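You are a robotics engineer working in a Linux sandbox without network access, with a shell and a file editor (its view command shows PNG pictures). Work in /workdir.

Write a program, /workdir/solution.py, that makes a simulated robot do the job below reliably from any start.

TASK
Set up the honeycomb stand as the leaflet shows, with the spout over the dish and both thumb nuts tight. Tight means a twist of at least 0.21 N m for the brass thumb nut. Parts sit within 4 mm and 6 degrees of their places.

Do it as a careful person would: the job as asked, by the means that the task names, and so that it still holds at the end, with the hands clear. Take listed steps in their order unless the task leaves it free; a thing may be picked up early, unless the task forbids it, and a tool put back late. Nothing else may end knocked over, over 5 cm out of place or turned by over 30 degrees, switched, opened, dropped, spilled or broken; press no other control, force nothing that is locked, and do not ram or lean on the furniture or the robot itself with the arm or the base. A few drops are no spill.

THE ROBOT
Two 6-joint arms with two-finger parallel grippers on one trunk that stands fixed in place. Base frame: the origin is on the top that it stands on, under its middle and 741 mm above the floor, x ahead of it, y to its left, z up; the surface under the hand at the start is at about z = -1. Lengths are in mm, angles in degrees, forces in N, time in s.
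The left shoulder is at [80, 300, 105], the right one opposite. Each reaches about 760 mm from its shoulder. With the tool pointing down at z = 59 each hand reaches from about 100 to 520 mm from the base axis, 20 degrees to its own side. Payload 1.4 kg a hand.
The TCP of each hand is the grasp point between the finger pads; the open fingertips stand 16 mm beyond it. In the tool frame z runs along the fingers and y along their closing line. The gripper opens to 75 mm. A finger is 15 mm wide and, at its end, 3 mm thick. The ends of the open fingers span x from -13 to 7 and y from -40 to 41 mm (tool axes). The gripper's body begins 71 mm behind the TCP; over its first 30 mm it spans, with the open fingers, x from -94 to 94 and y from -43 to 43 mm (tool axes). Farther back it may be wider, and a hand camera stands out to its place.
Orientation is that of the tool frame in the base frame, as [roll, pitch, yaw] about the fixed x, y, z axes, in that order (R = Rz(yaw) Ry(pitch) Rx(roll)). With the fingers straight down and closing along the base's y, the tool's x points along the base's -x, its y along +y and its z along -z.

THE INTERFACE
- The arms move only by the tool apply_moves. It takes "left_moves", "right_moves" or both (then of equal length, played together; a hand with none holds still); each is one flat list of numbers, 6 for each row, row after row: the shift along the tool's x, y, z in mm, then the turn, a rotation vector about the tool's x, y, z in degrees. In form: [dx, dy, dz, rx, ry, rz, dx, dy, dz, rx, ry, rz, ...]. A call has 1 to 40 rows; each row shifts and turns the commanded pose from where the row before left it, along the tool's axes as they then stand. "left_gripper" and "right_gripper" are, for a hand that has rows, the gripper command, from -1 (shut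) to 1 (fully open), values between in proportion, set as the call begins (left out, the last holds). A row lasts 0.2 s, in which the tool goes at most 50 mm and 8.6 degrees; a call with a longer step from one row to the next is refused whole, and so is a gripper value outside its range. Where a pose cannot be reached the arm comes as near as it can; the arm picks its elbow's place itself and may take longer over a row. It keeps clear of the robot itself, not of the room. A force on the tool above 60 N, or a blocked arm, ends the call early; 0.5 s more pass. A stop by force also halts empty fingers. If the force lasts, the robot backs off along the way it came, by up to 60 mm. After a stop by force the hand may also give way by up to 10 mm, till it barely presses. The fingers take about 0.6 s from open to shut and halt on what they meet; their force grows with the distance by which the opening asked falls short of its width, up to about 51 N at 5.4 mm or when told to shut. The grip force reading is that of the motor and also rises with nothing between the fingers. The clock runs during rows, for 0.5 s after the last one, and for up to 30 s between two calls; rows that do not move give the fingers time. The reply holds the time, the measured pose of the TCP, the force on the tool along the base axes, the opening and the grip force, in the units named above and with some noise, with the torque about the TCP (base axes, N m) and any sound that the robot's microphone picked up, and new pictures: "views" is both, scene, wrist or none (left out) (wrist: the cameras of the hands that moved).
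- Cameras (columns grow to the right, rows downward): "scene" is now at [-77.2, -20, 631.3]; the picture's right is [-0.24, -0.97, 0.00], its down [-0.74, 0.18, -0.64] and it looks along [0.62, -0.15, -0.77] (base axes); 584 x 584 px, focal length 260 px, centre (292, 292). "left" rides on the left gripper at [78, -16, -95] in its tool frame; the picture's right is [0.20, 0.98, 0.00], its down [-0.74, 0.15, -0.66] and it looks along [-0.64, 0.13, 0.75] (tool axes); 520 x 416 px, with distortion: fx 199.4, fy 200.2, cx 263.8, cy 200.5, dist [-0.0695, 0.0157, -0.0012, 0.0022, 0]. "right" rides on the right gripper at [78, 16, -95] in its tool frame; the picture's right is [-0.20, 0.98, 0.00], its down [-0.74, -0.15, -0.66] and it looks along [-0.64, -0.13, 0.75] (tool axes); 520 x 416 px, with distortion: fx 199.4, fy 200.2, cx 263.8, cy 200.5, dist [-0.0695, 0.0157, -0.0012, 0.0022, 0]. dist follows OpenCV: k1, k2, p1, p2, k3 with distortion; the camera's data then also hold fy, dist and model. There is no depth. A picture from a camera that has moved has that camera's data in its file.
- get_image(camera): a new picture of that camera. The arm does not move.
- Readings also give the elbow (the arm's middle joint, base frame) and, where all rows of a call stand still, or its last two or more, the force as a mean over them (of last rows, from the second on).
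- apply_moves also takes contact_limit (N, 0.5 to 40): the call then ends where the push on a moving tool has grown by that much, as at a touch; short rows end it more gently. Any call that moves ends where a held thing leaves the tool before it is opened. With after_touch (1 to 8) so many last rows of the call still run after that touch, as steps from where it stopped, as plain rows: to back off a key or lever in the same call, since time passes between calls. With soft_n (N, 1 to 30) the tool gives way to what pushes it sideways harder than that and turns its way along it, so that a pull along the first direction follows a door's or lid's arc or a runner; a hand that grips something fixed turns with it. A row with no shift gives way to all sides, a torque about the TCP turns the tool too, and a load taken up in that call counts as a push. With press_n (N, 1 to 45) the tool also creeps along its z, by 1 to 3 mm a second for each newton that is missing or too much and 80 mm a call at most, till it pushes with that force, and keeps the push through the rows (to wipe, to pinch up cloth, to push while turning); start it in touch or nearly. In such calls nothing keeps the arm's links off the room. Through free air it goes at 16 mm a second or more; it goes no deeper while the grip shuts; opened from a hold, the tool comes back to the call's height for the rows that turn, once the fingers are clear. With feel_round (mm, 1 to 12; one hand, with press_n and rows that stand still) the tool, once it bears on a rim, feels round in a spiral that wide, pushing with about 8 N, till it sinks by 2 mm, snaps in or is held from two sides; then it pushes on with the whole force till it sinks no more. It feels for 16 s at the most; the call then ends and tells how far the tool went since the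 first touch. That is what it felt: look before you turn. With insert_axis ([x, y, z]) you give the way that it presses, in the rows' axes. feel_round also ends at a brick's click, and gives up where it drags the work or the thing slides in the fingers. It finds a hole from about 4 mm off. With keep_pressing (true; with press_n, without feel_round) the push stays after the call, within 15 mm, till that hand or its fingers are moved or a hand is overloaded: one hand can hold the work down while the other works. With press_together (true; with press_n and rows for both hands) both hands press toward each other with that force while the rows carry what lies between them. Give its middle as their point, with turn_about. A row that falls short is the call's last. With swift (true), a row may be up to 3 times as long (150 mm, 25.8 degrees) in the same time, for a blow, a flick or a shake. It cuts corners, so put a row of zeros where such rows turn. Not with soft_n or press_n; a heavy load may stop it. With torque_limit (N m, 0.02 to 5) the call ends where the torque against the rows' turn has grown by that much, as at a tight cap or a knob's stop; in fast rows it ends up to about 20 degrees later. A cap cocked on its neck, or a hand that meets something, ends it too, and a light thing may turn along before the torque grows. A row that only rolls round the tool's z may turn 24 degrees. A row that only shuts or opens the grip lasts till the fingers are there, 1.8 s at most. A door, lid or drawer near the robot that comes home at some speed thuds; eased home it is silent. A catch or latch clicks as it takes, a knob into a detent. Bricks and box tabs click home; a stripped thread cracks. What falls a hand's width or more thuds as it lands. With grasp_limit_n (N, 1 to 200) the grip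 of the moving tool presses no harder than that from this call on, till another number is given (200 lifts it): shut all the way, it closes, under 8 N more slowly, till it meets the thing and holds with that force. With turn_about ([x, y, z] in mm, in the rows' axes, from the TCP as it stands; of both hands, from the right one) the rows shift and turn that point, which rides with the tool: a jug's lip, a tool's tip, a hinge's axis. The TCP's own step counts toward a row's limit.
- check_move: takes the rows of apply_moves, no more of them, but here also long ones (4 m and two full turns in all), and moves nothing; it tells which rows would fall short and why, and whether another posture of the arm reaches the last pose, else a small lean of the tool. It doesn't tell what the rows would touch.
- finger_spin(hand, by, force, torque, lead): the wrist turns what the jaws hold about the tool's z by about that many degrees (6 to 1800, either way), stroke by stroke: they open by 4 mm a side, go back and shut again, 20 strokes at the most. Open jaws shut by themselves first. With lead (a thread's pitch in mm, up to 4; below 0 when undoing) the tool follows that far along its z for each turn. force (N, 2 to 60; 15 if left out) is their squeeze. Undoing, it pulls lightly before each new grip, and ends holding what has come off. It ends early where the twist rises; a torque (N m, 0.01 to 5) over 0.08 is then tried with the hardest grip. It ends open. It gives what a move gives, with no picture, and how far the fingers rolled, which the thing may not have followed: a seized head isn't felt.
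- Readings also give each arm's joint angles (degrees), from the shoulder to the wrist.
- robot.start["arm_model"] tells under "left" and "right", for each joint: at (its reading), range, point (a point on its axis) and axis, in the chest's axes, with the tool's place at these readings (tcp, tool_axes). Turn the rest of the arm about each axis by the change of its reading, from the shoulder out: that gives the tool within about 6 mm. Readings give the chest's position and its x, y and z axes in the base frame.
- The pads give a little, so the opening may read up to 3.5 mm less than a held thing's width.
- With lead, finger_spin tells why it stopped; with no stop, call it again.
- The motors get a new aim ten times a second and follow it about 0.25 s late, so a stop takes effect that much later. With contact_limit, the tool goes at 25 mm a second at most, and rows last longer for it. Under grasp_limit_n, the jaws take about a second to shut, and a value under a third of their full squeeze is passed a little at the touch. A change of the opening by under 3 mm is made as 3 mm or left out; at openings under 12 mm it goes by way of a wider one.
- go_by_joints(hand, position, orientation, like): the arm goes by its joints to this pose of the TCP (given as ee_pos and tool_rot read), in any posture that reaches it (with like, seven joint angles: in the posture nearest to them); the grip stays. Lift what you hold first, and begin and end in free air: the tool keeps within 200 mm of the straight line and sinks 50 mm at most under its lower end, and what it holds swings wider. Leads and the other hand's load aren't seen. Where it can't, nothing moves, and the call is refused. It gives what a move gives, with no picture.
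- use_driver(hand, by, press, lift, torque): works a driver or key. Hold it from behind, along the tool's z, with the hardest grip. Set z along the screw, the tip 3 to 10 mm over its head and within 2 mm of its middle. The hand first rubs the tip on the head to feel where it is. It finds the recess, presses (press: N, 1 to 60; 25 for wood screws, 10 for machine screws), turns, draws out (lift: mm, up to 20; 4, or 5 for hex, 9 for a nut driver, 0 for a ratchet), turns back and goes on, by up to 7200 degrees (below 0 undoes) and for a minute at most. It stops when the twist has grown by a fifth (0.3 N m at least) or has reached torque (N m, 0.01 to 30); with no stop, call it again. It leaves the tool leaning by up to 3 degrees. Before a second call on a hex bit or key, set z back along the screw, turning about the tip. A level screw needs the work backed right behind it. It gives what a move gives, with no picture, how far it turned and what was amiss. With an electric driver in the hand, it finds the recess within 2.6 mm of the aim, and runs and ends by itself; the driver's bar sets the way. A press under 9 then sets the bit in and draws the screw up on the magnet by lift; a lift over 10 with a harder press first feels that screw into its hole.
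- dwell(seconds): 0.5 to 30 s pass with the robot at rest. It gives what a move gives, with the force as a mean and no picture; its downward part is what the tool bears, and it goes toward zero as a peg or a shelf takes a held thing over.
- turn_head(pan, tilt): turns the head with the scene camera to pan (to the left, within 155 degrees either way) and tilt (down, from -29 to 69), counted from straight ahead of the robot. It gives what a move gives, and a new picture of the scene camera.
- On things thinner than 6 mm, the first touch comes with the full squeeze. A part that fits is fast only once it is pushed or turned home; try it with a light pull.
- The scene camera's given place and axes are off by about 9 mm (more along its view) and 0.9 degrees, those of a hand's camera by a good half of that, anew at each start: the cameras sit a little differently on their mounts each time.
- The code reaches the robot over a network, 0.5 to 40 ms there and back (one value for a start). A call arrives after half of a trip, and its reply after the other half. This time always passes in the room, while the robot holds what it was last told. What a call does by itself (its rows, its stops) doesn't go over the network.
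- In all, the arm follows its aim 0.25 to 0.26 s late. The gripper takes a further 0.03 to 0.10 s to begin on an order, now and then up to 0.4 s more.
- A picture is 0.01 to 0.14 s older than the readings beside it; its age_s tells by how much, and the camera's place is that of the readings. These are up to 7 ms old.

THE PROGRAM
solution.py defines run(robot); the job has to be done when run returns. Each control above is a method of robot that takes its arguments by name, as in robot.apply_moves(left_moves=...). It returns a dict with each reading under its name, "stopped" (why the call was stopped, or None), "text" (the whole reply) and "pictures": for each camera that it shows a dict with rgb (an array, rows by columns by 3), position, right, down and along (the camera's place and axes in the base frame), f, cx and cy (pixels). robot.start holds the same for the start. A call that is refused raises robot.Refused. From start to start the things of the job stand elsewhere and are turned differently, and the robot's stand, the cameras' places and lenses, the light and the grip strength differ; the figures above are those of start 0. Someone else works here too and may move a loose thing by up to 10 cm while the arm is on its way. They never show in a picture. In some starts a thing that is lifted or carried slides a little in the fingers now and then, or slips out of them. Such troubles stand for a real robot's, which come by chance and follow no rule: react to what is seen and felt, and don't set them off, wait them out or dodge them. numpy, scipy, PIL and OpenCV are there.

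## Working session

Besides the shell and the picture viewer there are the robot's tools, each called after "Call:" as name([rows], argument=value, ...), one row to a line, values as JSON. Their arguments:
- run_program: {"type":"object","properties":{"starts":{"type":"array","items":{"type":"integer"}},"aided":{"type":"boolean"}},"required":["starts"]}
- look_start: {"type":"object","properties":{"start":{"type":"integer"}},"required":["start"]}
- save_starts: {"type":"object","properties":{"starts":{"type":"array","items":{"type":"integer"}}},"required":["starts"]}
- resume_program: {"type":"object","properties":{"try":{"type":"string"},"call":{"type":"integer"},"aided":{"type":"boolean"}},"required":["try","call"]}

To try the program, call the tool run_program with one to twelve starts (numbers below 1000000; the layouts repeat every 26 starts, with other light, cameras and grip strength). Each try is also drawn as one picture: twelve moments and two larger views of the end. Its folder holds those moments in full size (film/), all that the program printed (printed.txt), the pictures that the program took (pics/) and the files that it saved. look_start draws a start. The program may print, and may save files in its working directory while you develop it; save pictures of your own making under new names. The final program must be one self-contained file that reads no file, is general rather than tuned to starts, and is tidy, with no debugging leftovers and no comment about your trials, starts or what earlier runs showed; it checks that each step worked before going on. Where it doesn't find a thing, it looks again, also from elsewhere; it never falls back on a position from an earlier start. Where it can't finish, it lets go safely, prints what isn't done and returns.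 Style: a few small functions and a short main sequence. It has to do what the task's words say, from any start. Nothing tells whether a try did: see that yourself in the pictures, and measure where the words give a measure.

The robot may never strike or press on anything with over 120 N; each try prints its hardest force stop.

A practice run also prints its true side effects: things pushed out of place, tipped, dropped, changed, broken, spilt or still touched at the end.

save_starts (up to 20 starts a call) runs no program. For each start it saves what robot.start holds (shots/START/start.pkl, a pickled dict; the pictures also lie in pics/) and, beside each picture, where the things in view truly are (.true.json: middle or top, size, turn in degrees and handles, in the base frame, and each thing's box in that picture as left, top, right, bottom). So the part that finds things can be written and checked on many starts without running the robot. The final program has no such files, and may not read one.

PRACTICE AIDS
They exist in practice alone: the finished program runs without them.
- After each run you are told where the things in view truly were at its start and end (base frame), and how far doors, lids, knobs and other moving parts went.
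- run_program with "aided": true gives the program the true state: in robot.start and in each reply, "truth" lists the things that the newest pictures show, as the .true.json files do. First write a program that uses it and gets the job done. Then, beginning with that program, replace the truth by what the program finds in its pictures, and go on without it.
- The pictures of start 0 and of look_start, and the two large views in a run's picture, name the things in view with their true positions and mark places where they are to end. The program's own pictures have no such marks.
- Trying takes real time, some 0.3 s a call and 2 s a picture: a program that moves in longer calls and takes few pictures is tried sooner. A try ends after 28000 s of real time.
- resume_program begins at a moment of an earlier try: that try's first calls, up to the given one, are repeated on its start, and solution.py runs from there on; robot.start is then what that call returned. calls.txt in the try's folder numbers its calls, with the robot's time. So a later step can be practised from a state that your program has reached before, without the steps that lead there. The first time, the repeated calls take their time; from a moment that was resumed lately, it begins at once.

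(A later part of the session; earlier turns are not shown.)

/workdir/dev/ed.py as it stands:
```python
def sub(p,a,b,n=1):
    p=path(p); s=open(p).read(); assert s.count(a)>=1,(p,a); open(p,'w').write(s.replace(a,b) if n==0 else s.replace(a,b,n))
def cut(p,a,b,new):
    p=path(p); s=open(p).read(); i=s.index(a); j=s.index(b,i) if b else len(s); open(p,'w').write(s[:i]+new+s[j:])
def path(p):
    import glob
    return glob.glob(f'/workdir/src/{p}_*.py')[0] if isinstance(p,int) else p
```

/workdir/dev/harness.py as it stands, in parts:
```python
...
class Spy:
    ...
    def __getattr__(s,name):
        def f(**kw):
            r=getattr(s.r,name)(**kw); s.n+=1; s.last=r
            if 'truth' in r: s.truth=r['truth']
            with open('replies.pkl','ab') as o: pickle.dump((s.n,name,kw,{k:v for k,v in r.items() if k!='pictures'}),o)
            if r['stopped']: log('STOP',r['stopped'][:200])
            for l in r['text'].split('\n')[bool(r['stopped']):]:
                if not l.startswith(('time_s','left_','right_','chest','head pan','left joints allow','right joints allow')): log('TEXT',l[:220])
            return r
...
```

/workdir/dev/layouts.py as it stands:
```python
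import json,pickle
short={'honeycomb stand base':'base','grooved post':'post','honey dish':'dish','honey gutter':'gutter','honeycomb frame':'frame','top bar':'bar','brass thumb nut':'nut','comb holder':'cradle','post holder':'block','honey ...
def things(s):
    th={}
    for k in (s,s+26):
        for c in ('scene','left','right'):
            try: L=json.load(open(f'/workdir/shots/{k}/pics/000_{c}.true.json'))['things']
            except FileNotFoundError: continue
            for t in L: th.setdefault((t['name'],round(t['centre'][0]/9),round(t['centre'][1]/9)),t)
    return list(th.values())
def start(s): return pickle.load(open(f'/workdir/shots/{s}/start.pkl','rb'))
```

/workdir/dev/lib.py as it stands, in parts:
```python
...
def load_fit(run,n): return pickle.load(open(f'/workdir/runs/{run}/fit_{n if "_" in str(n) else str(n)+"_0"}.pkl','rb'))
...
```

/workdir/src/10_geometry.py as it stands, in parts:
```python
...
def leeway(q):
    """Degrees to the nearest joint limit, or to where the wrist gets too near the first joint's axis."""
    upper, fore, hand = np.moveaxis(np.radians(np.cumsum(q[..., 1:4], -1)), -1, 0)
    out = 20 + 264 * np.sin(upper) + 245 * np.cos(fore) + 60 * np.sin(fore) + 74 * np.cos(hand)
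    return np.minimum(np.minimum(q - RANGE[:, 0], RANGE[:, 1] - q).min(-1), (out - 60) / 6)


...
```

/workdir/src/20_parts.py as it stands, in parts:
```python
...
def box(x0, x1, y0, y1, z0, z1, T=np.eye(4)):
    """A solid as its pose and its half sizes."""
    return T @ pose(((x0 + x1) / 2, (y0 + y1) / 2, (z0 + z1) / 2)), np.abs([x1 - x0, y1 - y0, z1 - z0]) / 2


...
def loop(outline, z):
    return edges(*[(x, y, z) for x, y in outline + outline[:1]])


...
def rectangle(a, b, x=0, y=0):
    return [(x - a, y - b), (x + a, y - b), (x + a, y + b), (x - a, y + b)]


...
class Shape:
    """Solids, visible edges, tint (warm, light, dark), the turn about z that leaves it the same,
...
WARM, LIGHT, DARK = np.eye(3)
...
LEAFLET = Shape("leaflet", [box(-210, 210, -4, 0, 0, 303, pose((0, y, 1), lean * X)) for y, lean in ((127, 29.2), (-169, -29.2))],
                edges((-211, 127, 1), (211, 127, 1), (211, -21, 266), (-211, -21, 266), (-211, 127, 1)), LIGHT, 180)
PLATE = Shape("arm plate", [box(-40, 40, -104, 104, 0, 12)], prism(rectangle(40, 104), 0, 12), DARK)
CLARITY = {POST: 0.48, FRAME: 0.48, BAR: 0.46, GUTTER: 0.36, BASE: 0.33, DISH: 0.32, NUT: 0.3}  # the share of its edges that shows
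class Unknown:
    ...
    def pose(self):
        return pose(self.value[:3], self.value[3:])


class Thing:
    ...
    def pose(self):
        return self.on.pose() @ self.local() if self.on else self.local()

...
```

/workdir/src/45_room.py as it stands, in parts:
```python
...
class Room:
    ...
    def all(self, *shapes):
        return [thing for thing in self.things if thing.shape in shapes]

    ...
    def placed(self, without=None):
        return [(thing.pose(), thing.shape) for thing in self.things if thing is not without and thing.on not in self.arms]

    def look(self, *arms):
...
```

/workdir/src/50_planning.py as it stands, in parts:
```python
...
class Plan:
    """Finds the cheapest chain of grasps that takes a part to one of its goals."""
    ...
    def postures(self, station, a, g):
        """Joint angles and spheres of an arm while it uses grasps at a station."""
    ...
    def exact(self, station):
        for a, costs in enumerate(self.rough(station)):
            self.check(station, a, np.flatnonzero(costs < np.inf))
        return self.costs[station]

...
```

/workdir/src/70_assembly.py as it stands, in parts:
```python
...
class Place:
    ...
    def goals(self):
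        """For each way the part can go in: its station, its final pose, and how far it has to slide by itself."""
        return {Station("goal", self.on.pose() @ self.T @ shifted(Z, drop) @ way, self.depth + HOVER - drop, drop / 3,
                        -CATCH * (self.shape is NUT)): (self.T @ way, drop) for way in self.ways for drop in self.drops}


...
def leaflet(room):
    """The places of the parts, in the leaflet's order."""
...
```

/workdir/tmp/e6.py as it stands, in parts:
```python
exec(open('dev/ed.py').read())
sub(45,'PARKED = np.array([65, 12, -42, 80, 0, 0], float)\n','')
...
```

```bash
cd /workdir && cat dev/w.sh dev/o.sh dev/r.py; dev/w.sh 028_start102 260 830 170
```

```text
#!/bin/bash
/workdir/dev/o.sh $1 | awk -F'[[ ]' "\$2>=$2 && \$2<=$3" | sed -E 's/ [0-9]+s [0-9]+r//; s/\.0\]/]/g; s/comb frame/frame/' | cut -c1-${4:-120}
#!/bin/bash
sed -E 's/array\(//g; s/\]\)/]/g; s/ +/ /g; s/\[ /[/g; s/np.float64//g' /workdir/runs/$1/out.txt | grep -v '^ [^F]' | grep -v '^$'
exec(open('/workdir/dev/lib.py').read())
R=replies(sys.argv[1])
for n in range(int(sys.argv[2]),int(sys.argv[3])+1):
    name,kw,r=R[n]; hs=[h for h in SIDE if h+'_moves' in kw or kw.get('hand')==h]
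    for h in hs: print(n,name[:5],h[0],len(kw.get(h+'_moves',[]))//6,{k.replace(h+'_',''):(round(v,2) if isinstance(v,float) else v) for k,v in kw.items() if not isinstance(v,list)},r[h+'_ee_pos'],np.round(r[h+'_joint angles']).astype(int).tolist(),'F',r[h+'_force'],'w',r[h+'_gripper_width'],r[h+'_grip_force'],(r['stopped'] or '')[:60],r.get('sound',''))
[267] found gutter [308.9 -210.4 10.9] up1
[267] checkpoint gutter
[271] conf gutter 1 [1.3] [-1.2 2.9 -0] 0.2
[278] conf gutter 1 [1.1] [3.1 0.0 2.6] 1.6
[278] took left 1.8 [-62.5 -15.6 25.4]
[286] STOP stopped in row 30 (right hand): the arm was blocked (forearm on something outside); the commanded pose is now the measured one
[286] TEXT the right forearm leant on something, up to 17 N
[286] TEXT stops so far: 1
[286] TEXT stopped in row 30 (right hand): the arm was blocked (forearm on something outside); the commanded pose is now the measured one
[287] TEXT stops so far: 1
[287] PRINT gutter: stopped in row 30 (right hand): the arm was blocked (forearm on something outside); the commanded pose is now the measured one
[288] TEXT stops so far: 1
[289] TEXT stops so far: 1
[290] TEXT stops so far: 1
[291] TEXT stops so far: 1
[292] TEXT stops so far: 1
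[293] TEXT stops so far: 1
[294] TEXT stops so far: 1
[295] TEXT stops so far: 1
[296] TEXT stops so far: 1
[297] TEXT stops so far: 1
[298] TEXT stops so far: 1
[299] TEXT stops so far: 1
[300] TEXT stops so far: 1
[301] TEXT stops so far: 1
[302] TEXT stops so far: 1
[302] conf gutter 2 [0.9] [-7.8 0.5 0] 0.4
[302] put down
[303] TEXT stops so far: 1
[303] checkpoint gutter
[304] TEXT stops so far: 1
[305] TEXT stops so far: 1
[306] TEXT stops so far: 1
[307] TEXT stops so far: 1
[308] TEXT stops so far: 1
[308] conf gutter 1 [0.8] [-3.2 -0.1 -0] 1.3
[309] TEXT stops so far: 1
[310] TEXT stops so far: 1
[311] TEXT stops so far: 1
[312] TEXT stops so far: 1
[313] TEXT stops so far: 1
[314] TEXT stops so far: 1
[315] TEXT stops so far: 1
[315] conf gutter 1 [0.8] [0.9 1.1 4.3] 1.0
[315] took left 1.8 [-14.6 -38.3 24.7]
[316] TEXT stops so far: 1
[317] TEXT stops so far: 1
[318] TEXT stops so far: 1
[319] TEXT stops so far: 1
[320] TEXT stops so far: 1
[321] TEXT stops so far: 1
[322] TEXT stops so far: 1
[323] TEXT stops so far: 1
[324] TEXT stops so far: 1
[325] TEXT stops so far: 1
[325] conf base 4 [0.9] [-2.2 -1.7 0] 0.5
[325] conf gutter 4 [0.8] [1.2 -0.4 -1.1] 1.1
[326] TEXT stops so far: 1
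[327] TEXT stops so far: 1
[328] TEXT stops so far: 1
[329] TEXT stops so far: 1
[329] settled [-0.1 0.5 142] [0.7 9.4 227]y0t0
[330] TEXT stops so far: 1
[331] TEXT stops so far: 1
[332] TEXT stops so far: 1
[333] TEXT stops so far: 1
[334] TEXT stops so far: 1
[335] TEXT stops so far: 1
[336] TEXT stops so far: 1
[337] TEXT stops so far: 1
[338] TEXT stops so far: 1
[339] TEXT stops so far: 1
[340] TEXT stops so far: 1
[341] TEXT stops so far: 1
[342] TEXT stops so far: 1
[342] wiggle True [3.6 -2.9 9.2] [3.1 7.6 95]y0t1
[343] TEXT stops so far: 1
[344] TEXT stops so far: 1
[345] TEXT stops so far: 1
[345] conf base 2 [1] [-0.6 0.5 0] 0.2
[345] conf gutter 2 [1] [-1.2 0.7 1.2] 2.4
[345] IN [-2.6 0.8 0.1] [0.7 9.4 86]y0t0 
[346] TEXT stops so far: 1
[347] TEXT stops so far: 1
[348] TEXT stops so far: 1
[349] TEXT stops so far: 1
[349] insp 2 0.9 [1.7 -0.1 -0.6 3.3 0.2 2.1] [0.9 8.0 85]y0t4
[349] checkpoint frame
[350] TEXT stops so far: 1
[351] TEXT stops so far: 1
[352] TEXT stops so far: 1
[353] TEXT stops so far: 1
[353] conf frame 1 [1.2] [-0.5 -0.2 0] 0.4
[354] TEXT stops so far: 1
[355] TEXT stops so far: 1
[356] TEXT stops so far: 1
[357] TEXT stops so far: 1
[358] TEXT stops so far: 1
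[359] TEXT stops so far: 1
[360] TEXT stops so far: 1
[360] conf frame 1 [0.8] [-2.5 0.3 -3.6] 1.8
[360] took right 23.8 [18.9 -0.8 89.7]
[361] TEXT stops so far: 1
[362] TEXT stops so far: 1
[363] TEXT stops so far: 1
[364] TEXT stops so far: 1
[365] TEXT stops so far: 1
[366] TEXT stops so far: 1
[367] TEXT stops so far: 1
[368] TEXT stops so far: 1
[369] TEXT stops so far: 1
[369] conf base 4 [1.1] [0.4 2.3 0] 0.1
[369] conf frame 4 [1] [4.0 0.2 2.1] 0.7
[370] TEXT stops so far: 1
[371] TEXT stops so far: 1
[372] TEXT stops so far: 1
[372] settled [-0.5 -0.4 121.3] [-0.5 30.0 267]y-180t0
[373] TEXT stops so far: 1
[374] TEXT stops so far: 1
[375] TEXT stops so far: 1
[376] TEXT stops so far: 1
[377] TEXT stops so far: 1
[378] TEXT stops so far: 1
[379] TEXT stops so far: 1
[380] TEXT stops so far: 1
[381] TEXT stops so far: 1
[382] TEXT stops so far: 1
[383] TEXT stops so far: 1
[384] TEXT stops so far: 1
[384] conf base 2 [1.1] [1.3 -0.1 0] 0.1
[384] conf frame 2 [1] [-0.2 -0.4 -0.2] 0.8
[384] IN [-2.9 -0.1 2.5] [-3.2 29.6 149]y-180t1 
[385] TEXT stops so far: 1
[386] TEXT stops so far: 1
[387] TEXT stops so far: 1
[388] TEXT stops so far: 1
[388] insp 2 1.0 [-1.2 1.4 -0.5 -1.5 0.5 -0.2] [-2.7 30.4 147]y-180t0
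[388] checkpoint top bar
[389] TEXT stops so far: 1
[390] TEXT stops so far: 1
[391] TEXT stops so far: 1
[392] TEXT stops so far: 1
[392] conf top bar 1 [0.8] [-0.7 -2.0 0] 0.0
[393] TEXT right hand out of reach, approached as far as the arm can: row 3 (row 3: the arm would meet the robot's body; short by 5.0 mm and 0.0 degrees)
[393] TEXT stops so far: 1
[394] TEXT stops so far: 1
[394] PRINT top bar: out of reach
[395] TEXT stops so far: 1
[396] TEXT stops so far: 1
[396] checkpoint top bar
[397] TEXT stops so far: 1
[398] TEXT stops so far: 1
[399] TEXT stops so far: 1
[399] conf top bar 1 [0.7] [0.1 1.1 -0] 0.0
[400] TEXT stops so far: 1
[401] TEXT stops so far: 1
[402] TEXT stops so far: 1
[403] TEXT stops so far: 1
[404] TEXT stops so far: 1
[405] TEXT stops so far: 1
[406] TEXT stops so far: 1
[406] conf top bar 1 [0.7] [1.6 -2.4 2.3] 1.4
[406] took right 35.7 [-96.8 0.1 18]
[407] TEXT stops so far: 1
[408] TEXT stops so far: 1
[409] TEXT stops so far: 1
[410] TEXT stops so far: 1
[411] TEXT stops so far: 1
[412] TEXT stops so far: 1
[413] TEXT stops so far: 1
[414] TEXT stops so far: 1
[414] conf base 4 [1.1] [1.7 0.6 0] 0.3
[414] conf top bar 4 [1.2] [0.1 0.5 0] 0.4
[415] TEXT stops so far: 1
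[416] TEXT stops so far: 1
[417] TEXT stops so far: 1
[418] TEXT stops so far: 1
[419] TEXT stops so far: 1
[420] TEXT stops so far: 1
[420] settled [-0.4 0.9 25.6] [-0.5 30.0 230]y0t1
[421] TEXT stops so far: 1
[422] TEXT stops so far: 1
[423] TEXT stops so far: 1
[424] TEXT stops so far: 1
[424] conf base 2 [1.1] [-0.8 -1.5 0] 0.1
[424] conf top bar 2 [1.1] [0.0 0.3 0.4] 0.3
[424] IN [-2.1 0.8 2] [-1.9 29.8 206]y0t1 
[425] TEXT stops so far: 1
[426] TEXT stops so far: 1
[427] TEXT stops so far: 1
[428] TEXT stops so far: 1
[428] insp 2 1.1 [0.1 -0.3 0.9 -0.6 -0.1 0.1] [-0.2 28.6 205]y0t0
[428] checkpoint thumb nut
[429] TEXT stops so far: 1
[430] TEXT stops so far: 1
[431] TEXT stops so far: 1
[432] TEXT stops so far: 1
[432] conf thumb nut 1 [1.2] [-2.3 -0.7 0] 0.1
[433] TEXT stops so far: 1
[434] TEXT stops so far: 1
[435] TEXT stops so far: 1
[436] TEXT stops so far: 1
[437] TEXT stops so far: 1
[438] TEXT stops so far: 1
[439] TEXT stops so far: 1
[439] conf thumb nut 1 [0.9] [2.4 -0.3 -1.6] 0.2
[439] took left 26.9 [-0.3 -4.3 18.2]
[440] TEXT stops so far: 1
[441] TEXT stops so far: 1
[442] TEXT stops so far: 1
[443] TEXT stops so far: 1
[444] TEXT stops so far: 1
[445] TEXT stops so far: 1
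[446] TEXT stops so far: 1
[447] TEXT stops so far: 1
[448] TEXT stops so far: 1
[449] TEXT stops so far: 1
[450] TEXT stops so far: 1
[451] TEXT stops so far: 1
[451] conf thumb nut 2 [1] [-5.9 1.2 0] 0.1
[451] put down
[452] TEXT stops so far: 1
[453] TEXT stops so far: 1
[454] TEXT stops so far: 1
[455] TEXT stops so far: 1
[456] TEXT stops so far: 1
[456] conf thumb nut 1 [1] [0.6 0.6 0] 0.2
[457] TEXT stops so far: 1
[458] TEXT stops so far: 1
[459] TEXT stops so far: 1
[460] TEXT stops so far: 1
[461] TEXT stops so far: 1
[462] TEXT stops so far: 1
[463] TEXT stops so far: 1
[463] conf thumb nut 1 [1] [-1.6 -0.2 0.7] 0.7
[463] took left 26.9 [-0.2 -8.6 17.1]
[464] TEXT stops so far: 1
[465] TEXT stops so far: 1
[466] TEXT stops so far: 1
[467] TEXT stops so far: 1
[468] TEXT stops so far: 1
[469] TEXT stops so far: 1
[470] TEXT stops so far: 1
[471] TEXT stops so far: 1
[472] TEXT stops so far: 1
[473] TEXT stops so far: 1
[474] TEXT stops so far: 1
[475] TEXT stops so far: 1
[475] conf thumb nut 2 [1] [-3.3 1.4 0] 0.3
[475] put down
[476] TEXT stops so far: 1
[477] TEXT stops so far: 1
[478] TEXT stops so far: 1
[479] TEXT stops so far: 1
[480] TEXT stops so far: 1
[480] conf thumb nut 1 [1.2] [0.7 0.4 0] 0.1
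[481] TEXT stops so far: 1
[482] TEXT stops so far: 1
[483] TEXT stops so far: 1
[484] TEXT stops so far: 1
[485] TEXT stops so far: 1
[486] TEXT stops so far: 1
[487] TEXT stops so far: 1
[487] conf thumb nut 1 [1] [0.2 -0.2 -1.5] 0.5
[487] took left 26.9 [-0.2 -5.8 16.7]
[488] TEXT stops so far: 1
[489] TEXT stops so far: 1
[490] TEXT stops so far: 1
[491] TEXT stops so far: 1
[492] TEXT stops so far: 1
[493] TEXT stops so far: 1
[494] TEXT stops so far: 1
[495] TEXT stops so far: 1
[496] TEXT stops so far: 1
[497] TEXT stops so far: 1
[498] TEXT stops so far: 1
[499] TEXT stops so far: 1
[499] conf thumb nut 2 [1.1] [-4.6 -0.9 0] 0.9
[499] put down
[500] TEXT stops so far: 1
[501] TEXT stops so far: 1
[502] TEXT stops so far: 1
[503] TEXT stops so far: 1
[504] TEXT stops so far: 1
[504] conf thumb nut 1 [1.1] [1.2 -0.1 0] 0.2
[505] TEXT stops so far: 1
[506] TEXT stops so far: 1
[507] TEXT stops so far: 1
[508] TEXT stops so far: 1
[509] TEXT stops so far: 1
[510] TEXT stops so far: 1
[511] TEXT stops so far: 1
[511] conf thumb nut 1 [1] [0.9 -0.5 -0.1] 0.7
[511] took left 26.9 [0.4 6.3 18.2]
[512] TEXT stops so far: 1
[513] TEXT stops so far: 1
[514] TEXT stops so far: 1
[515] TEXT stops so far: 1
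[516] TEXT stops so far: 1
[517] TEXT stops so far: 1
[518] TEXT stops so far: 1
[519] TEXT stops so far: 1
[520] TEXT stops so far: 1
[521] TEXT stops so far: 1
[522] TEXT stops so far: 1
[523] TEXT stops so far: 1
[523] conf thumb nut 2 [1] [-6.4 -1.5 -0] 0.3
[523] put down
[523] PRINT thumb nut: it does not come to lie right in the fingers
[524] TEXT stops so far: 1
[525] TEXT stops so far: 1
[526] TEXT stops so far: 1
[526] checkpoint thumb nut
[527] TEXT stops so far: 1
[528] TEXT stops so far: 1
[529] TEXT stops so far: 1
[529] conf thumb nut 1 [1.3] [-0.7 3.6 0] 0.1
[530] TEXT stops so far: 1
[531] TEXT stops so far: 1
[532] TEXT stops so far: 1
[533] TEXT stops so far: 1
[534] TEXT stops so far: 1
[535] TEXT stops so far: 1
[536] TEXT stops so far: 1
[536] conf thumb nut 1 [1.1] [0.2 -0.0 -1.4] 1.4
[536] took left 25.2 [-0.0 6.1 16.6]
[537] TEXT stops so far: 1
[538] TEXT stops so far: 1
[539] TEXT stops so far: 1
[540] TEXT stops so far: 1
[541] TEXT stops so far: 1
[542] TEXT stops so far: 1
[543] TEXT stops so far: 1
[544] TEXT stops so far: 1
[545] TEXT stops so far: 1
[545] conf base 4 [0.9] [0.4 -0.8 0] 0.3
[545] conf thumb nut 4 [0.7] [-0.8 -0.3 0.6] 1.4
[546] TEXT stops so far: 1
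[547] TEXT stops so far: 1
[548] TEXT stops so far: 1
[549] TEXT stops so far: 1
[550] TEXT stops so far: 1
[551] TEXT stops so far: 1
[551] settled [1.4 0.3 3.7] [-112.3 30.9 228]y-67t1
[552] TEXT stops so far: 1
[553] TEXT stops so far: 1
[553] PRINT thumb nut: out of reach
[554] TEXT stops so far: 1
[555] TEXT stops so far: 1
[556] TEXT stops so far: 1
[557] TEXT stops so far: 1
[558] TEXT stops so far: 1
[559] TEXT stops so far: 1
[560] TEXT stops so far: 1
[561] TEXT stops so far: 1
[562] TEXT stops so far: 1
[563] TEXT stops so far: 1
[564] TEXT stops so far: 1
[565] TEXT stops so far: 1
[566] TEXT stops so far: 1
[567] TEXT stops so far: 1
[567] conf thumb nut 2 [1.1] [-14.1 11.1 0] 5.8
[567] put down
[568] TEXT stops so far: 1
[568] checkpoint thumb nut
[569] TEXT stops so far: 1
[570] TEXT stops so far: 1
[571] TEXT stops so far: 1
[572] TEXT stops so far: 1
[572] conf thumb nut 1 [1.2] [1.1 1.0 0] 0.1
[573] TEXT stops so far: 1
[574] TEXT stops so far: 1
[575] TEXT stops so far: 1
[576] TEXT stops so far: 1
[577] TEXT stops so far: 1
[578] TEXT stops so far: 1
[579] TEXT stops so far: 1
[579] conf thumb nut 1 [1] [3.1 -0.7 -6.6] 1.3
[579] took left 25.5 [0.7 0.8 15]
[580] TEXT stops so far: 1
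[581] TEXT stops so far: 1
[582] TEXT stops so far: 1
[583] TEXT stops so far: 1
[584] TEXT stops so far: 1
[585] TEXT stops so far: 1
[586] TEXT stops so far: 1
[587] TEXT stops so far: 1
[588] TEXT stops so far: 1
[588] conf base 4 [0.8] [-0.1 -0.5 0] 0.1
[588] conf thumb nut 4 [0.5] [0.0 0.0 0] 0.0
[588] PRINT thumb nut: the thumb nut is not where it was
[589] TEXT stops so far: 1
[590] TEXT stops so far: 1
[590] checkpoint thumb nut
[591] TEXT stops so far: 1
[592] TEXT stops so far: 1
[593] TEXT stops so far: 1
[594] TEXT stops so far: 1
[595] TEXT stops so far: 1
[596] TEXT stops so far: 1
[597] TEXT stops so far: 1
[598] TEXT stops so far: 1
[599] TEXT stops so far: 1
[599] conf base 4 [0.9] [-0.3 -1.0 0] 0.6
[599] conf thumb nut 4 [0.5] [0.0 0.0 0] 0.0
[599] PRINT thumb nut: the thumb nut is not where it was
[600] TEXT stops so far: 1
[601] TEXT stops so far: 1
[602] TEXT stops so far: 1
[603] TEXT stops so far: 1
[604] TEXT stops so far: 1
[605] TEXT stops so far: 1
[606] TEXT stops so far: 1
[607] TEXT stops so far: 1
[608] TEXT stops so far: 1
[609] TEXT stops so far: 1
[610] TEXT stops so far: 1
[611] TEXT stops so far: 1
[612] TEXT stops so far: 1
[613] TEXT stops so far: 1
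[613] conf thumb nut 2 [0.7] [3.0 -0.3 0] 0.0
[613] put down
[614] TEXT stops so far: 1
[614] checkpoint thumb nut
[615] TEXT stops so far: 1
[616] TEXT stops so far: 1
[617] TEXT stops so far: 1
[618] TEXT stops so far: 1
[619] TEXT stops so far: 1
[619] conf thumb nut 1 [1.3] [-0.6 1.1 0] 0.2
[620] TEXT stops so far: 1
[621] TEXT stops so far: 1
[622] TEXT stops so far: 1
[623] TEXT stops so far: 1
[624] TEXT stops so far: 1
[625] TEXT stops so far: 1
[626] TEXT stops so far: 1
[626] conf thumb nut 1 [1.1] [0.1 -0.7 -1.3] 0.6
[626] took left 26.9 [0.6 6.1 16.7]
[627] TEXT stops so far: 1
[628] TEXT stops so far: 1
[629] TEXT stops so far: 1
[630] TEXT stops so far: 1
[631] TEXT stops so far: 1
[632] TEXT stops so far: 1
[633] TEXT stops so far: 1
[634] TEXT stops so far: 1
[635] TEXT stops so far: 1
[636] TEXT stops so far: 1
[636] conf base 4 [0.9] [-1.2 0.4 0] 0.3
[636] conf thumb nut 4 [0.6] [-0.0 -0.2 -0] 0.2
[637] TEXT stops so far: 1
[638] TEXT stops so far: 1
[639] TEXT stops so far: 1
[639] settled [-0.4 0.3 2] [-116.3 28.8 226]y-98t1
[640] TEXT stops so far: 1
[641] TEXT stops so far: 1
[642] TEXT stops so far: 1
[642] IN [0.9 2.4 1.4] [-115.9 31.0 225]y-128t1 
[643] TEXT stops so far: 1
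[644] TEXT stops so far: 1
[645] TEXT stops so far: 1
[645] stroke left 75 92.5
[646] TEXT stops so far: 1
[647] TEXT stops so far: 1
[648] TEXT stops so far: 1
[649] TEXT stops so far: 1
[650] TEXT stops so far: 1
[651] TEXT stops so far: 1
[651] conf thumb nut 2 [0.9] [-0.1 0.0 0.1] 0.1
[652] TEXT stops so far: 1
[653] TEXT stops so far: 1
[654] TEXT stops so far: 1
[655] TEXT stops so far: 1
[656] TEXT left hand out of reach, approached as far as the arm can: row 1 (row 1: the arm can't take that pose from this posture; short by 0.0 mm and 3.0 degrees)
[656] TEXT stops so far: 1
[657] TEXT stops so far: 1
[657] PRINT thumb nut: out of reach
[658] TEXT stops so far: 1
[659] TEXT stops so far: 1
[660] TEXT stops so far: 1
[661] TEXT stops so far: 1
[661] checkpoint thumb nut
[661] stroke left 75 90.0
[662] TEXT stops so far: 1
[663] TEXT stops so far: 1
[664] TEXT stops so far: 1
[665] TEXT stops so far: 1
[666] TEXT stops so far: 1
[666] conf thumb nut 2 [0.8] [-0.0 0.0 -0.3] 0.1
[667] TEXT stops so far: 1
[668] TEXT stops so far: 1
[669] TEXT stops so far: 1
[670] TEXT stops so far: 1
[671] TEXT stops so far: 1
[672] TEXT stops so far: 1
[673] TEXT stops so far: 1
[674] TEXT stops so far: 1
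[675] TEXT stops so far: 1
[676] TEXT stops so far: 1
[677] TEXT stops so far: 1
[678] TEXT stops so far: 1
[679] TEXT stops so far: 1
[680] TEXT stops so far: 1
[681] TEXT stops so far: 1
[682] TEXT stops so far: 1
[683] TEXT stops so far: 1
[684] TEXT stops so far: 1
[685] TEXT stops so far: 1
[686] TEXT stops so far: 1
[687] TEXT stops so far: 1
[688] TEXT stops so far: 1
[689] TEXT stops so far: 1
[690] TEXT stops so far: 1
[691] TEXT stops so far: 1
[692] TEXT stops so far: 1
[693] TEXT stops so far: 1
[694] TEXT stops so far: 1
[695] TEXT stops so far: 1
[696] TEXT stops so far: 1
[697] TEXT stops so far: 1
[698] TEXT stops so far: 1
[699] TEXT stops so far: 1
[700] TEXT stops so far: 1
[701] TEXT stops so far: 1
[702] TEXT stops so far: 1
[703] TEXT stops so far: 1
[704] TEXT stops so far: 1
[705] TEXT stops so far: 1
[706] TEXT stops so far: 1
[707] TEXT stops so far: 1
[708] TEXT stops so far: 1
[709] TEXT stops so far: 1
[710] TEXT stops so far: 1
[711] TEXT stops so far: 1
[712] TEXT stops so far: 1
[713] TEXT stops so far: 1
[714] TEXT stops so far: 1
[715] TEXT stops so far: 1
[716] TEXT stops so far: 1
[717] TEXT stops so far: 1
[718] TEXT stops so far: 1
[719] TEXT stops so far: 1
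[720] TEXT stops so far: 1
[721] TEXT stops so far: 1
[722] TEXT stops so far: 1
[723] TEXT stops so far: 1
[724] TEXT stops so far: 1
[725] TEXT stops so far: 1
[726] TEXT stops so far: 1
[727] TEXT stops so far: 1
[728] TEXT stops so far: 1
[729] TEXT stops so far: 1
[730] TEXT stops so far: 1
[731] TEXT stops so far: 1
[732] TEXT stops so far: 1
[733] TEXT stops so far: 1
[734] TEXT stops so far: 1
[735] TEXT stops so far: 1
[736] TEXT stops so far: 1
[737] TEXT stops so far: 1
[738] TEXT stops so far: 1
[739] TEXT stops so far: 1
[740] TEXT stops so far: 1
[741] TEXT stops so far: 1
[742] TEXT stops so far: 1
[743] TEXT stops so far: 1
[744] TEXT stops so far: 1
[745] TEXT stops so far: 1
[746] TEXT stops so far: 1
[747] TEXT stops so far: 1
[748] TEXT stops so far: 1
[749] TEXT stops so far: 1
[750] TEXT stops so far: 1
[751] TEXT stops so far: 1
[752] TEXT stops so far: 1
[753] TEXT stops so far: 1
[754] TEXT stops so far: 1
[755] TEXT stops so far: 1
[756] TEXT stops so far: 1
[757] TEXT stops so far: 1
[758] TEXT stops so far: 1
[759] TEXT stops so far: 1
[760] TEXT stops so far: 1
[761] TEXT stops so far: 1
[762] TEXT stops so far: 1
[763] TEXT stops so far: 1
[764] TEXT stops so far: 1
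[765] TEXT stops so far: 1
[766] TEXT stops so far: 1
[767] TEXT stops so far: 1
[768] TEXT stops so far: 1
[769] TEXT stops so far: 1
[770] TEXT stops so far: 1
[771] TEXT stops so far: 1
[772] TEXT stops so far: 1
[773] TEXT stops so far: 1
[774] TEXT stops so far: 1
[775] TEXT stops so far: 1
[776] TEXT stops so far: 1
[777] TEXT stops so far: 1
[778] TEXT stops so far: 1
[779] TEXT stops so far: 1
[780] TEXT stops so far: 1
[781] TEXT stops so far: 1
[782] TEXT stops so far: 1
[783] TEXT stops so far: 1
[784] TEXT stops so far: 1
[785] STOP stopped in row 7 (left hand): the torque grew by the amount asked; the commanded pose is now the measured one
[785] TEXT stops so far: 1
[785] TEXT stopped in row 7 (left hand): the torque grew by the amount asked; the commanded pose is now the measured one
[786] TEXT stops so far: 1
[787] TEXT stops so far: 1
[788] TEXT stops so far: 1
[789] TEXT stops so far: 1
[790] TEXT stops so far: 1
[791] STOP stopped in row 4 (left hand): the torque grew by the amount asked; the commanded pose is now the measured one
[791] TEXT stops so far: 1
[791] TEXT stopped in row 4 (left hand): the torque grew by the amount asked; the commanded pose is now the measured one
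[792] TEXT stops so far: 1
[793] TEXT stops so far: 1
[794] TEXT stops so far: 1
[795] TEXT stops so far: 1
[795] insp 2 1.0 [-1.0 -0.8 -1.7 -0.4 -0.1 -0.1] [-114.9 29.1 219]y-144t0
[795] checkpoint thumb nut
[796] TEXT stops so far: 1
[797] TEXT stops so far: 1
[798] TEXT stops so far: 1
[799] TEXT stops so far: 1
[799] conf thumb nut 1 [1.2] [1.0 -0.7 -0] 0.2
[800] TEXT right hand out of reach, approached as far as the arm can: row 3 (row 3: the arm would meet the robot's body; short by 8.0 mm and 0.0 degrees)
[800] TEXT stops so far: 1
[801] TEXT stops so far: 1
[801] PRINT thumb nut: out of reach
[802] TEXT stops so far: 1
[803] TEXT stops so far: 1
[803] checkpoint thumb nut
[804] TEXT stops so far: 1
[805] TEXT stops so far: 1
[806] TEXT stops so far: 1
[806] conf thumb nut 1 [1.2] [-1.2 -2.5 -0] 0.2
[807] TEXT stops so far: 1
[808] TEXT stops so far: 1
[809] TEXT stops so far: 1
[810] TEXT stops so far: 1
[811] TEXT stops so far: 1
[812] TEXT stops so far: 1
[813] TEXT stops so far: 1
[813] conf thumb nut 1 [1.5] [0.8 -0.4 1.7] 1.9
[813] took right 26.6 [0.3 5.7 20.7]
[814] TEXT stops so far: 1
[815] TEXT stops so far: 1
[816] TEXT stops so far: 1
[817] TEXT stops so far: 1
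[818] TEXT stops so far: 1
[819] TEXT stops so far: 1
[820] TEXT stops so far: 1
[821] TEXT stops so far: 1
[822] TEXT stops so far: 1
[822] conf base 4 [1.1] [4.7 2.8 0] 1.2
[822] conf thumb nut 4 [0.7] [0.7 0.3 -0.8] 1.3
[823] TEXT stops so far: 1
[824] TEXT stops so far: 1
[824] settled [0.2 -0.3 3.6] [-114.9 29.1 219]y-144t0 [112.8 29.3 228]y139t1
[825] TEXT stops so far: 1
[826] TEXT stops so far: 1
[827] TEXT stops so far: 1
[827] IN [2.4 -0.1 1.5] [-114.9 29.1 219]y-144t0 [110.8 28.3 226]y109t1 
[828] TEXT stops so far: 1
[829] TEXT stops so far: 1
[830] TEXT stops so far: 1
[830] stroke left 55 125.0
```

```bash
cd /workdir && sed -i "s/| grep -v '^\$'/| grep -v '^\$' | grep -v 'stops so far'/" dev/o.sh && sed -i "s/'right joints allow')/'right joints allow','stops so far')/" dev/harness.py && python3 dev/r.py 028_start102 279 287 | cut -c1-220; grep -l leant runs/028*/out.txt; cat tmp/gap.py tmp/why.py
```

```text
279 apply l 21 {} [433.8, -16.7, 361.3] [34, 26, 0, 33, 64, 77, 23] F [-0.5, 1.0, -2.5] w 1.8 60.1  
280 apply l 20 {} [521.1, 119.1, 248.3] [26, 35, 0, 35, 73, 112, 26] F [1.0, -0.1, 0.5] w 1.8 60.3  
281 apply l 1 {'views': 'wrist'} [521.1, 119.0, 248.1] [26, 35, 0, 35, 73, 112, 26] F [0.7, -0.7, -0.3] w 1.8 59.7  
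282 apply r 32 {} [400.7, -80.9, 239.9] [8, 11, 0, 97, 45, 28, 80] F [0.1, -0.6, 0.7] w 74.9 0.0  
283 apply r 1 {'views': 'wrist'} [400.7, -81.0, 239.9] [8, 11, 0, 97, 45, 28, 80] F [-0.5, 0.7, -0.4] w 74.9 0.0  
284 apply r 33 {} [499.2, -63.9, 266.9] [17, 30, 0, 46, 63, 46, -43] F [2.0, 0.7, 1.6] w 74.9 0.1  
285 apply r 1 {'views': 'wrist'} [499.3, -63.9, 266.6] [17, 30, 0, 46, 64, 46, -43] F [-0.2, -0.1, -0.7] w 74.9 0.0  
286 apply r 30 {} [658.2, -253.3, 424.0] [-10, 53, 0, 43, -64, 17, -68] F [1.0, -0.9, 0.7] w 74.9 0.1 stopped in row 30 (right hand): the arm was blocked (forearm 
287 go_by r 0 {'hand': 'right'} [657.9, -252.0, 424.3] [-10, 53, 0, 43, -65, 17, -68] F [3.1, -1.8, 0.7] w 74.9 0.1  
runs/028_start102/out.txt
exec(open('/workdir/dev/lib.py').read())
run=sys.argv[1]; R=replies(run)
for n,(name,kw,r) in R.items():
    if 'would meet' in r['text'] or 'blocked' in r['text']:
        room=Room(types.SimpleNamespace(start=r)); A=[a for a in room.arms if a.hand+'_moves' in kw][0]; B=A.other
        a,ra=A.spheres(A.read,A.opening); out=[]
        for nm,S in (('pole',POLE),('other',np.c_[B.spheres(B.read,B.opening)]),('own',np.c_[a,ra][-9:])):
            D=cdist(a,S[:,:3])-ra[:,None]-S[:,3]
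            if nm=='own': D[-16:]=999
            i,j=np.unravel_index(D.argmin(),D.shape)
            if D[i,j]<90: out.append(f'{nm} {D[i,j]:.0f} #{i} {a[i].round()} r{ra[i]:.0f} vs {S[j].round()}')
        print(n,r['text'].split('\n')[0][-70:],A.read.round(),out)
__name__='x'; exec(open('tmp/plan.py').read())
def setup(s,k):
    room=mkroom(s)
    for i,place in enumerate(leaflet(room)):
        sh=place.shape; free=[t for t in room.all(sh) if t not in room.stand()]
        if not free: continue
        t=min(free,key=lambda t:norm(t.middle()-place.middle()))
        if i==k: return room,place,t
        t.put(place.T,place.on)
def why(P,st,top=2):
    room=P.room; out=[]
    P.costs.pop(st,None); P.checked={c for c in P.checked if c[0] is not st}
    r=P.rough(st).copy(); e=P.exact(st)
    for a in (0,1):
        g=np.flatnonzero(r[a]<np.inf); s=f'{"LR"[a]} rough {len(g)} exact {np.isfinite(e[a]).sum()} {e[a].min():.1f}'
        if len(g) and np.isinf(e[a].min()):
            q,c,rad,w=P.postures(st,a,g); other=room.arms[1-a]; spare=room.arms[a].leeway(q).min(1)
            parts={sh.name+str(i):(gaps(c,rad,[(T,sh)],POLE*(1,1,1,0)-(900,0,0,0))+1)[:,:-1].reshape(len(g),-1).min(1) for i,(T,sh) in enumerate(room.placed(P.thing))}
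            parts['table']=(gaps(c,rad,[],POLE-(900,0,0,0))+1)[:,:-1].reshape(len(g),-1).min(1)
            parts['self']=(arm_gaps(c+1000*Z,rad,[],[])+1).reshape(len(g),-1).min(1)
            parts['other']=(gaps(c+1000*Z,rad,[],np.vstack([POLE,other.body(other.berth,75)])+(0,0,1000,0))+1)[:,:-1].reshape(len(g),-1).min(1)
            worst=np.minimum(np.min(list(parts.values()),0),spare)
            for k in np.argsort(-worst)[:top]: s+=f' | spare {spare[k]:.1f} lean {lean(st.T@P.G[g[k]]):.0f} '+str({n:round(v[k]) for n,v in parts.items() if v[k]<0.01 and (n=="table" or v[k]<parts["table"][k]-.01)})
        out.append(s)
    return '\n    '.join(out)
for a in sys.argv[1:]:
    s,k=map(int,a.split(':')); room,place,t=setup(s,k); goals=list(place.goals()); P=Plan(room,t,goals,[])
    print(a,t.shape.name,t.middle().round(),'yaw',round(yaw(t.pose())),'up',t.pose()[2,2].round(),'->',place.middle().round(),'base yaw',round(yaw(room.all(BASE)[0].pose())))
    print('  start',why(P,Station('start',t.pose(),headroom(room,t))))
    l=np.array([P.exact(g) for g in goals]); print('  goal',l.min((0,2)))
    if np.isinf(l.min()): print('  goal0',why(P,goals[0]))
```

View /workdir/runs/028_start102/film.png

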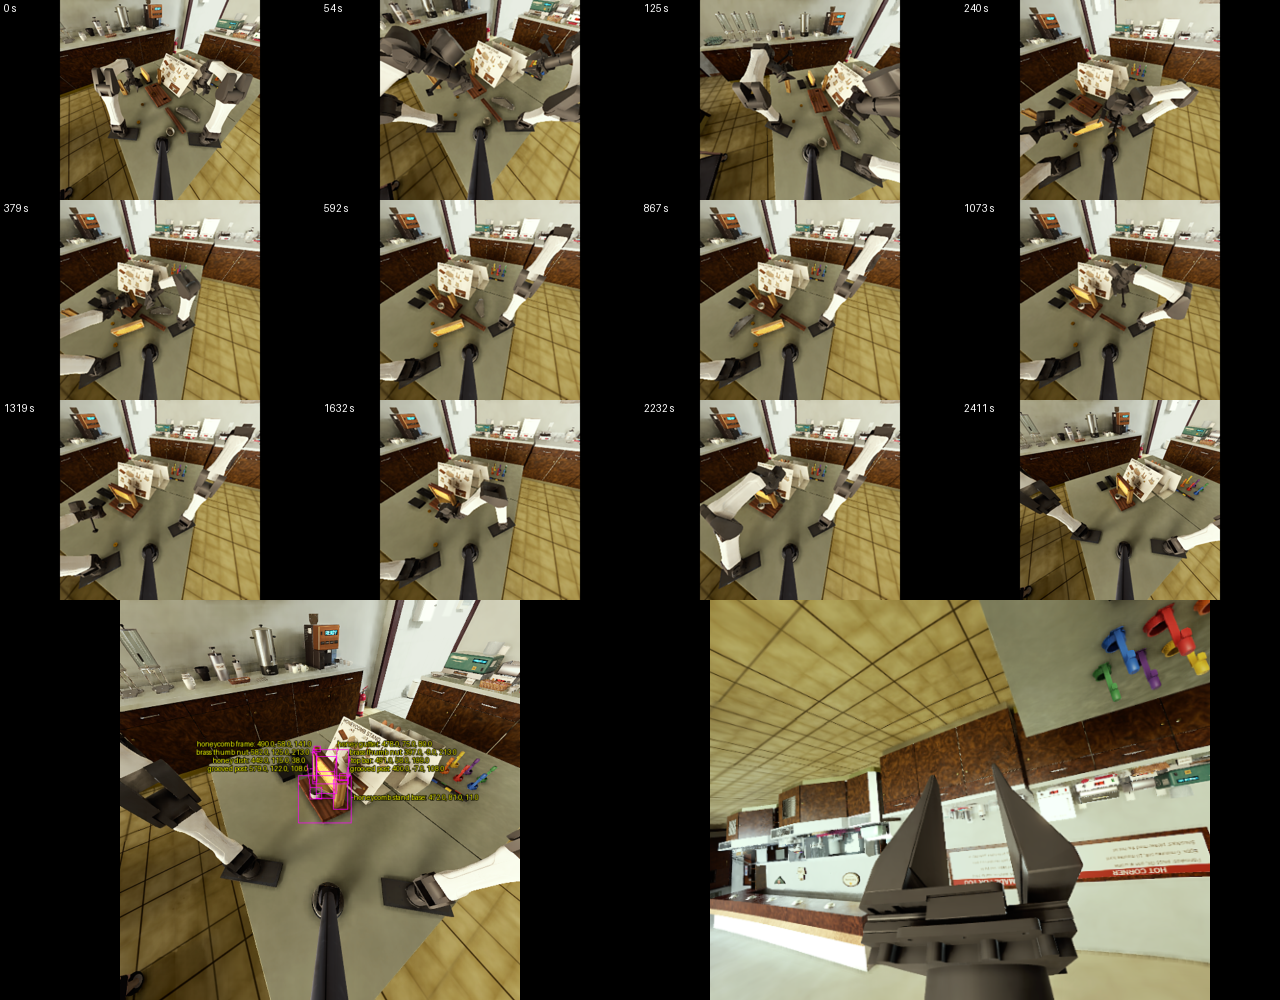

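```bash
cd /workdir && python3 - <<'E'
exec(open('dev/ed.py').read())
sub(20,'''PLATE = Shape(''','''UNSEEN = Shape("what the leaflet hides", [box(-330, 330, -500, -40, 0, 270)], loop(rectangle(330, 230, y=-270), 0), DARK)
PLATE = Shape(''')
sub(45,'''        return [(thing.pose(), thing.shape) for thing in self.things if thing is not without and thing.on not in self.arms]
''','''        return ([(thing.pose(), thing.shape) for thing in self.things if thing is not without and thing.on not in self.arms]
                + [(thing.pose(), UNSEEN) for thing in self.all(LEAFLET)])
''')
E
cat > tmp/nut.py <<'E'
exec(open('dev/lib.py').read())
for n in (432,439,463,487,511,536,579,626):
    room,views,things,tr,res=load_fit('028_start102',n); t=things[0]; place=leaflet(room)[6]; goals=list(place.goals())
    P=Plan(room,t,goals,[]); l=np.array([P.exact(g) for g in goals]); k,a,g=np.unravel_index(l.argmin(),l.shape)
    lean=lambda T:np.degrees(np.arccos(-T[2,2]))
    print(n,'best',l.min().round(1),lean(goals[k].T@P.G[g]).round(),np.sort(l.min(0)[0])[:12].round(1))
    if t.on:
        q=np.array([P.postures(G,0,[-1])[0][0] for G in goals]); sp=room.arms[0].leeway(q).min(1); k=sp.argmax()
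        print('  held',l[:,0,-1].min(),lean(goals[0].T@P.G[-1]).round(),sp[k].round(1),(q[k]-room.arms[0].offsets.value)[[0,2,3,-1]].round().tolist())
E
python3 tmp/nut.py;  python3 dev/r.py 028_start102 546 553 | cut -c1-120; python3 dev/r.py 028_start102 654 656 | cut -c1-120; python3 tmp/gap.py 028_start102;  python3 tmp/gap.py 028_start99
```

```text
432 best 0.3 100.0 [0.3 0.3 0.3 0.3 0.3 0.3 0.3 0.3 0.3 0.3 0.3 0.3]
439 best 0.3 100.0 [0.3 0.3 0.3 0.3 0.3 0.3 0.3 0.3 0.3 0.3 0.3 0.3]
  held inf 45.0 -6.0 [[-11.0, 53.0, -76.0, 85.0, -37.0, 51.0], [-15.0, 51.0, -76.0, 73.0, -17.0, 20.0], [-15.0, 50.0, -76.0, 74.0, -17.0, 20.0], [-14.0, 48.0, -76.0, 76.0, -18.0, 21.0]]
463 best 0.3 100.0 [0.3 0.3 0.3 0.3 0.3 0.3 0.3 0.3 0.3 0.3 0.3 0.3]
  held inf 44.0 -3.0 [[-15.0, 46.0, -66.0, 68.0, -17.0, 20.0], [-21.0, 40.0, -55.0, 61.0, 8.0, -6.0], [-21.0, 48.0, -73.0, 71.0, 8.0, -6.0], [-21.0, 36.0, -54.0, 64.0, 8.0, -6.0]]
487 best 0.3 100.0 [0.3 0.3 0.3 0.3 0.3 0.3 0.3 0.3 0.3 0.3 0.3 0.3]
  held inf 45.0 -6.0 [[-11.0, 53.0, -76.0, 86.0, -37.0, 52.0], [-15.0, 48.0, -69.0, 69.0, -17.0, 20.0], [-15.0, 50.0, -76.0, 74.0, -17.0, 20.0], [-14.0, 45.0, -69.0, 73.0, -18.0, 21.0]]
511 best 0.3 100.0 [0.3 0.3 0.3 0.3 0.3 0.3 0.3 0.3 0.3 0.3 0.3 0.3]
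  held inf 44.0 -6.0 [[-13.0, 52.0, -76.0, 78.0, -28.0, 35.0], [-18.0, 41.0, -57.0, 61.0, -5.0, 7.0], [-18.0, 49.0, -76.0, 73.0, -5.0, 7.0], [-17.0, 37.0, -55.0, 64.0, -5.0, 7.0]]
536 best 0.3 100.0 [0.3 0.3 0.3 0.3 0.3 0.3 0.3 0.3 0.3 0.3 0.3 0.3]
  held 0.3003882059058913 46.0 13.0 [[-15.0, 41.0, -55.0, 61.0, -18.0, 20.0], [-21.0, 37.0, -48.0, 55.0, 8.0, -6.0], [-21.0, 40.0, -57.0, 61.0, 8.0, -6.0], [-21.0, 33.0, -46.0, 58.0, 8.0, -6.0]]
579 best 0.3 100.0 [0.3 0.3 0.3 0.3 0.3 0.3 0.3 0.3 0.3 0.3 0.3 0.3]
  held 0.5653989310258265 52.0 9.5 [[-18.0, 31.0, -34.0, 43.0, -5.0, 6.0], [-24.0, 36.0, -44.0, 51.0, 23.0, -18.0], [-24.0, 39.0, -51.0, 56.0, 23.0, -18.0], [-26.0, 32.0, -42.0, 54.0, 24.0, -19.0]]
626 best 0.3 100.0 [0.3 0.3 0.3 0.3 0.3 0.3 0.3 0.3 0.3 0.3 0.3 0.3]
  held 1.7421367147118945 45.0 3.5 [[-15.0, 41.0, -55.0, 61.0, -16.0, 19.0], [-21.0, 38.0, -50.0, 58.0, 9.0, -7.0], [-21.0, 42.0, -61.0, 64.0, 9.0, -7.0], [-22.0, 34.0, -49.0, 61.0, 10.0, -7.0]]
546 apply l 2 {} [577.5, 122.6, 233.1] [21, 40, 0, 35, 60, 98, 6] F [-1.6, 1.0, -0.1] w 25.2 60.0  
547 apply l 1 {} [579.7, 122.3, 233.5] [21, 41, 0, 32, 62, 99, 7] F [2.2, -0.7, 0.4] w 25.2 60.0  
548 apply l 1 {} [578.2, 120.7, 234.7] [21, 41, 0, 31, 62, 99, 7] F [-2.9, 1.4, -2.5] w 25.2 59.9  
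549 apply l 1 {} [579.7, 121.1, 233.6] [21, 41, 0, 32, 62, 99, 7] F [1.9, -0.5, 1.3] w 25.2 59.9  
550 apply l 1 {} [579.2, 121.6, 233.5] [21, 41, 0, 32, 62, 99, 7] F [2.9, -0.9, 1.1] w 25.2 60.7  
551 apply l 1 {} [578.4, 122.3, 235.2] [21, 41, 0, 32, 62, 99, 7] F [-1.2, 0.0, -0.8] w 25.2 60.1  
552 apply l 3 {} [576.2, 122.2, 233.0] [21, 39, 0, 36, 60, 98, 7] F [4.8, -0.4, 5.0] w 25.2 60.0  
553 apply l 8 {} [578.5, 124.3, 231.7] [15, 43, 0, 28, 65, 74, -19] F [-3.4, 1.2, 0.1] w 25.2 59.9  
654 apply l 1 {'grasp_limit_n': 20, 'gripper': -1.0} [573.4, 124.2, 231.5] [29, 17, 0, 92, 0, 128, 10] F [-0.7, -0.1, -0
655 apply l 13 {'torque_limit': 0.4} [582.0, 127.7, 236.9] [3, 53, 0, 22, 69, 18, -59] F [2.3, 0.4, 3.0] w 26.9 16.8  
656 apply l 1 {'gripper': 0.23} [582.3, 128.8, 230.1] [3, 53, 0, 23, 69, 19, -59] F [-1.5, 0.1, -0.6] w 45.8 0.1  
286 time_s: 804.0 [-10.  54. -47. -65.  73. -68.] ['own 69 #71 [ 568. -405.  353.] r34 vs [ 427. -363.  297.   55.]']
393 time_s: 1055.5 [ 84. -45.  68.  38. -30.  44.] ['pole 90 #7 [  84. -121.   81.] r13 vs [-5.  0. 75. 48.]', 'own 38 #78 [  40. -186.   97.] r7 vs [  62. -285.  105.   56.]']
800 time_s: 2051.8 [ 86.  34.  -8.  36. -24.  38.] ['pole 50 #82 [ 22. 114.  85.] r19 vs [-5.  0. 75. 48.]', 'other 35 #10 [115. 224. 128.] r13 vs [ 66. 314. 105.  56.]', 'own 69 #71 [ 81. 140. 225.] r34 vs [ 80.   9. 312.  55.]']
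353 time_s: 975.8 [-89.  26.  -1.  31.  24. -36.] ['pole 31 #82 [  3. -94. 103.] r19 vs [-5.  0. 75. 48.]', 'other 42 #41 [  91. -211.  118.] r8 vs [  66. -314.  105.   56.]', 'own 71 #71 [  58. -114.  246.] r34 vs [ 63.  22. 331.  55.]']
358 time_s: 1004.6 [-87.  30.  -9.  38.  21. -37.] ['pole 45 #82 [  15. -104.  110.] r19 vs [-5.  0. 75. 48.]', 'other 39 #39 [ 111. -224.  136.] r10 vs [  66. -314.  105.   56.]', 'own 68 #71 [  77. -131.  249.] r34 vs [ 76.   3. 330.  55.]']
363 time_s: 1032.0 [ 98. -32.  50.  77. -32. 111.] ['pole 68 #84 [  32. -111.  229.] r44 vs [-40.   0. 199.  24.]', 'own 12 #31 [  61. -205.  118.] r13 vs [  58. -285.  105.   56.]']
```

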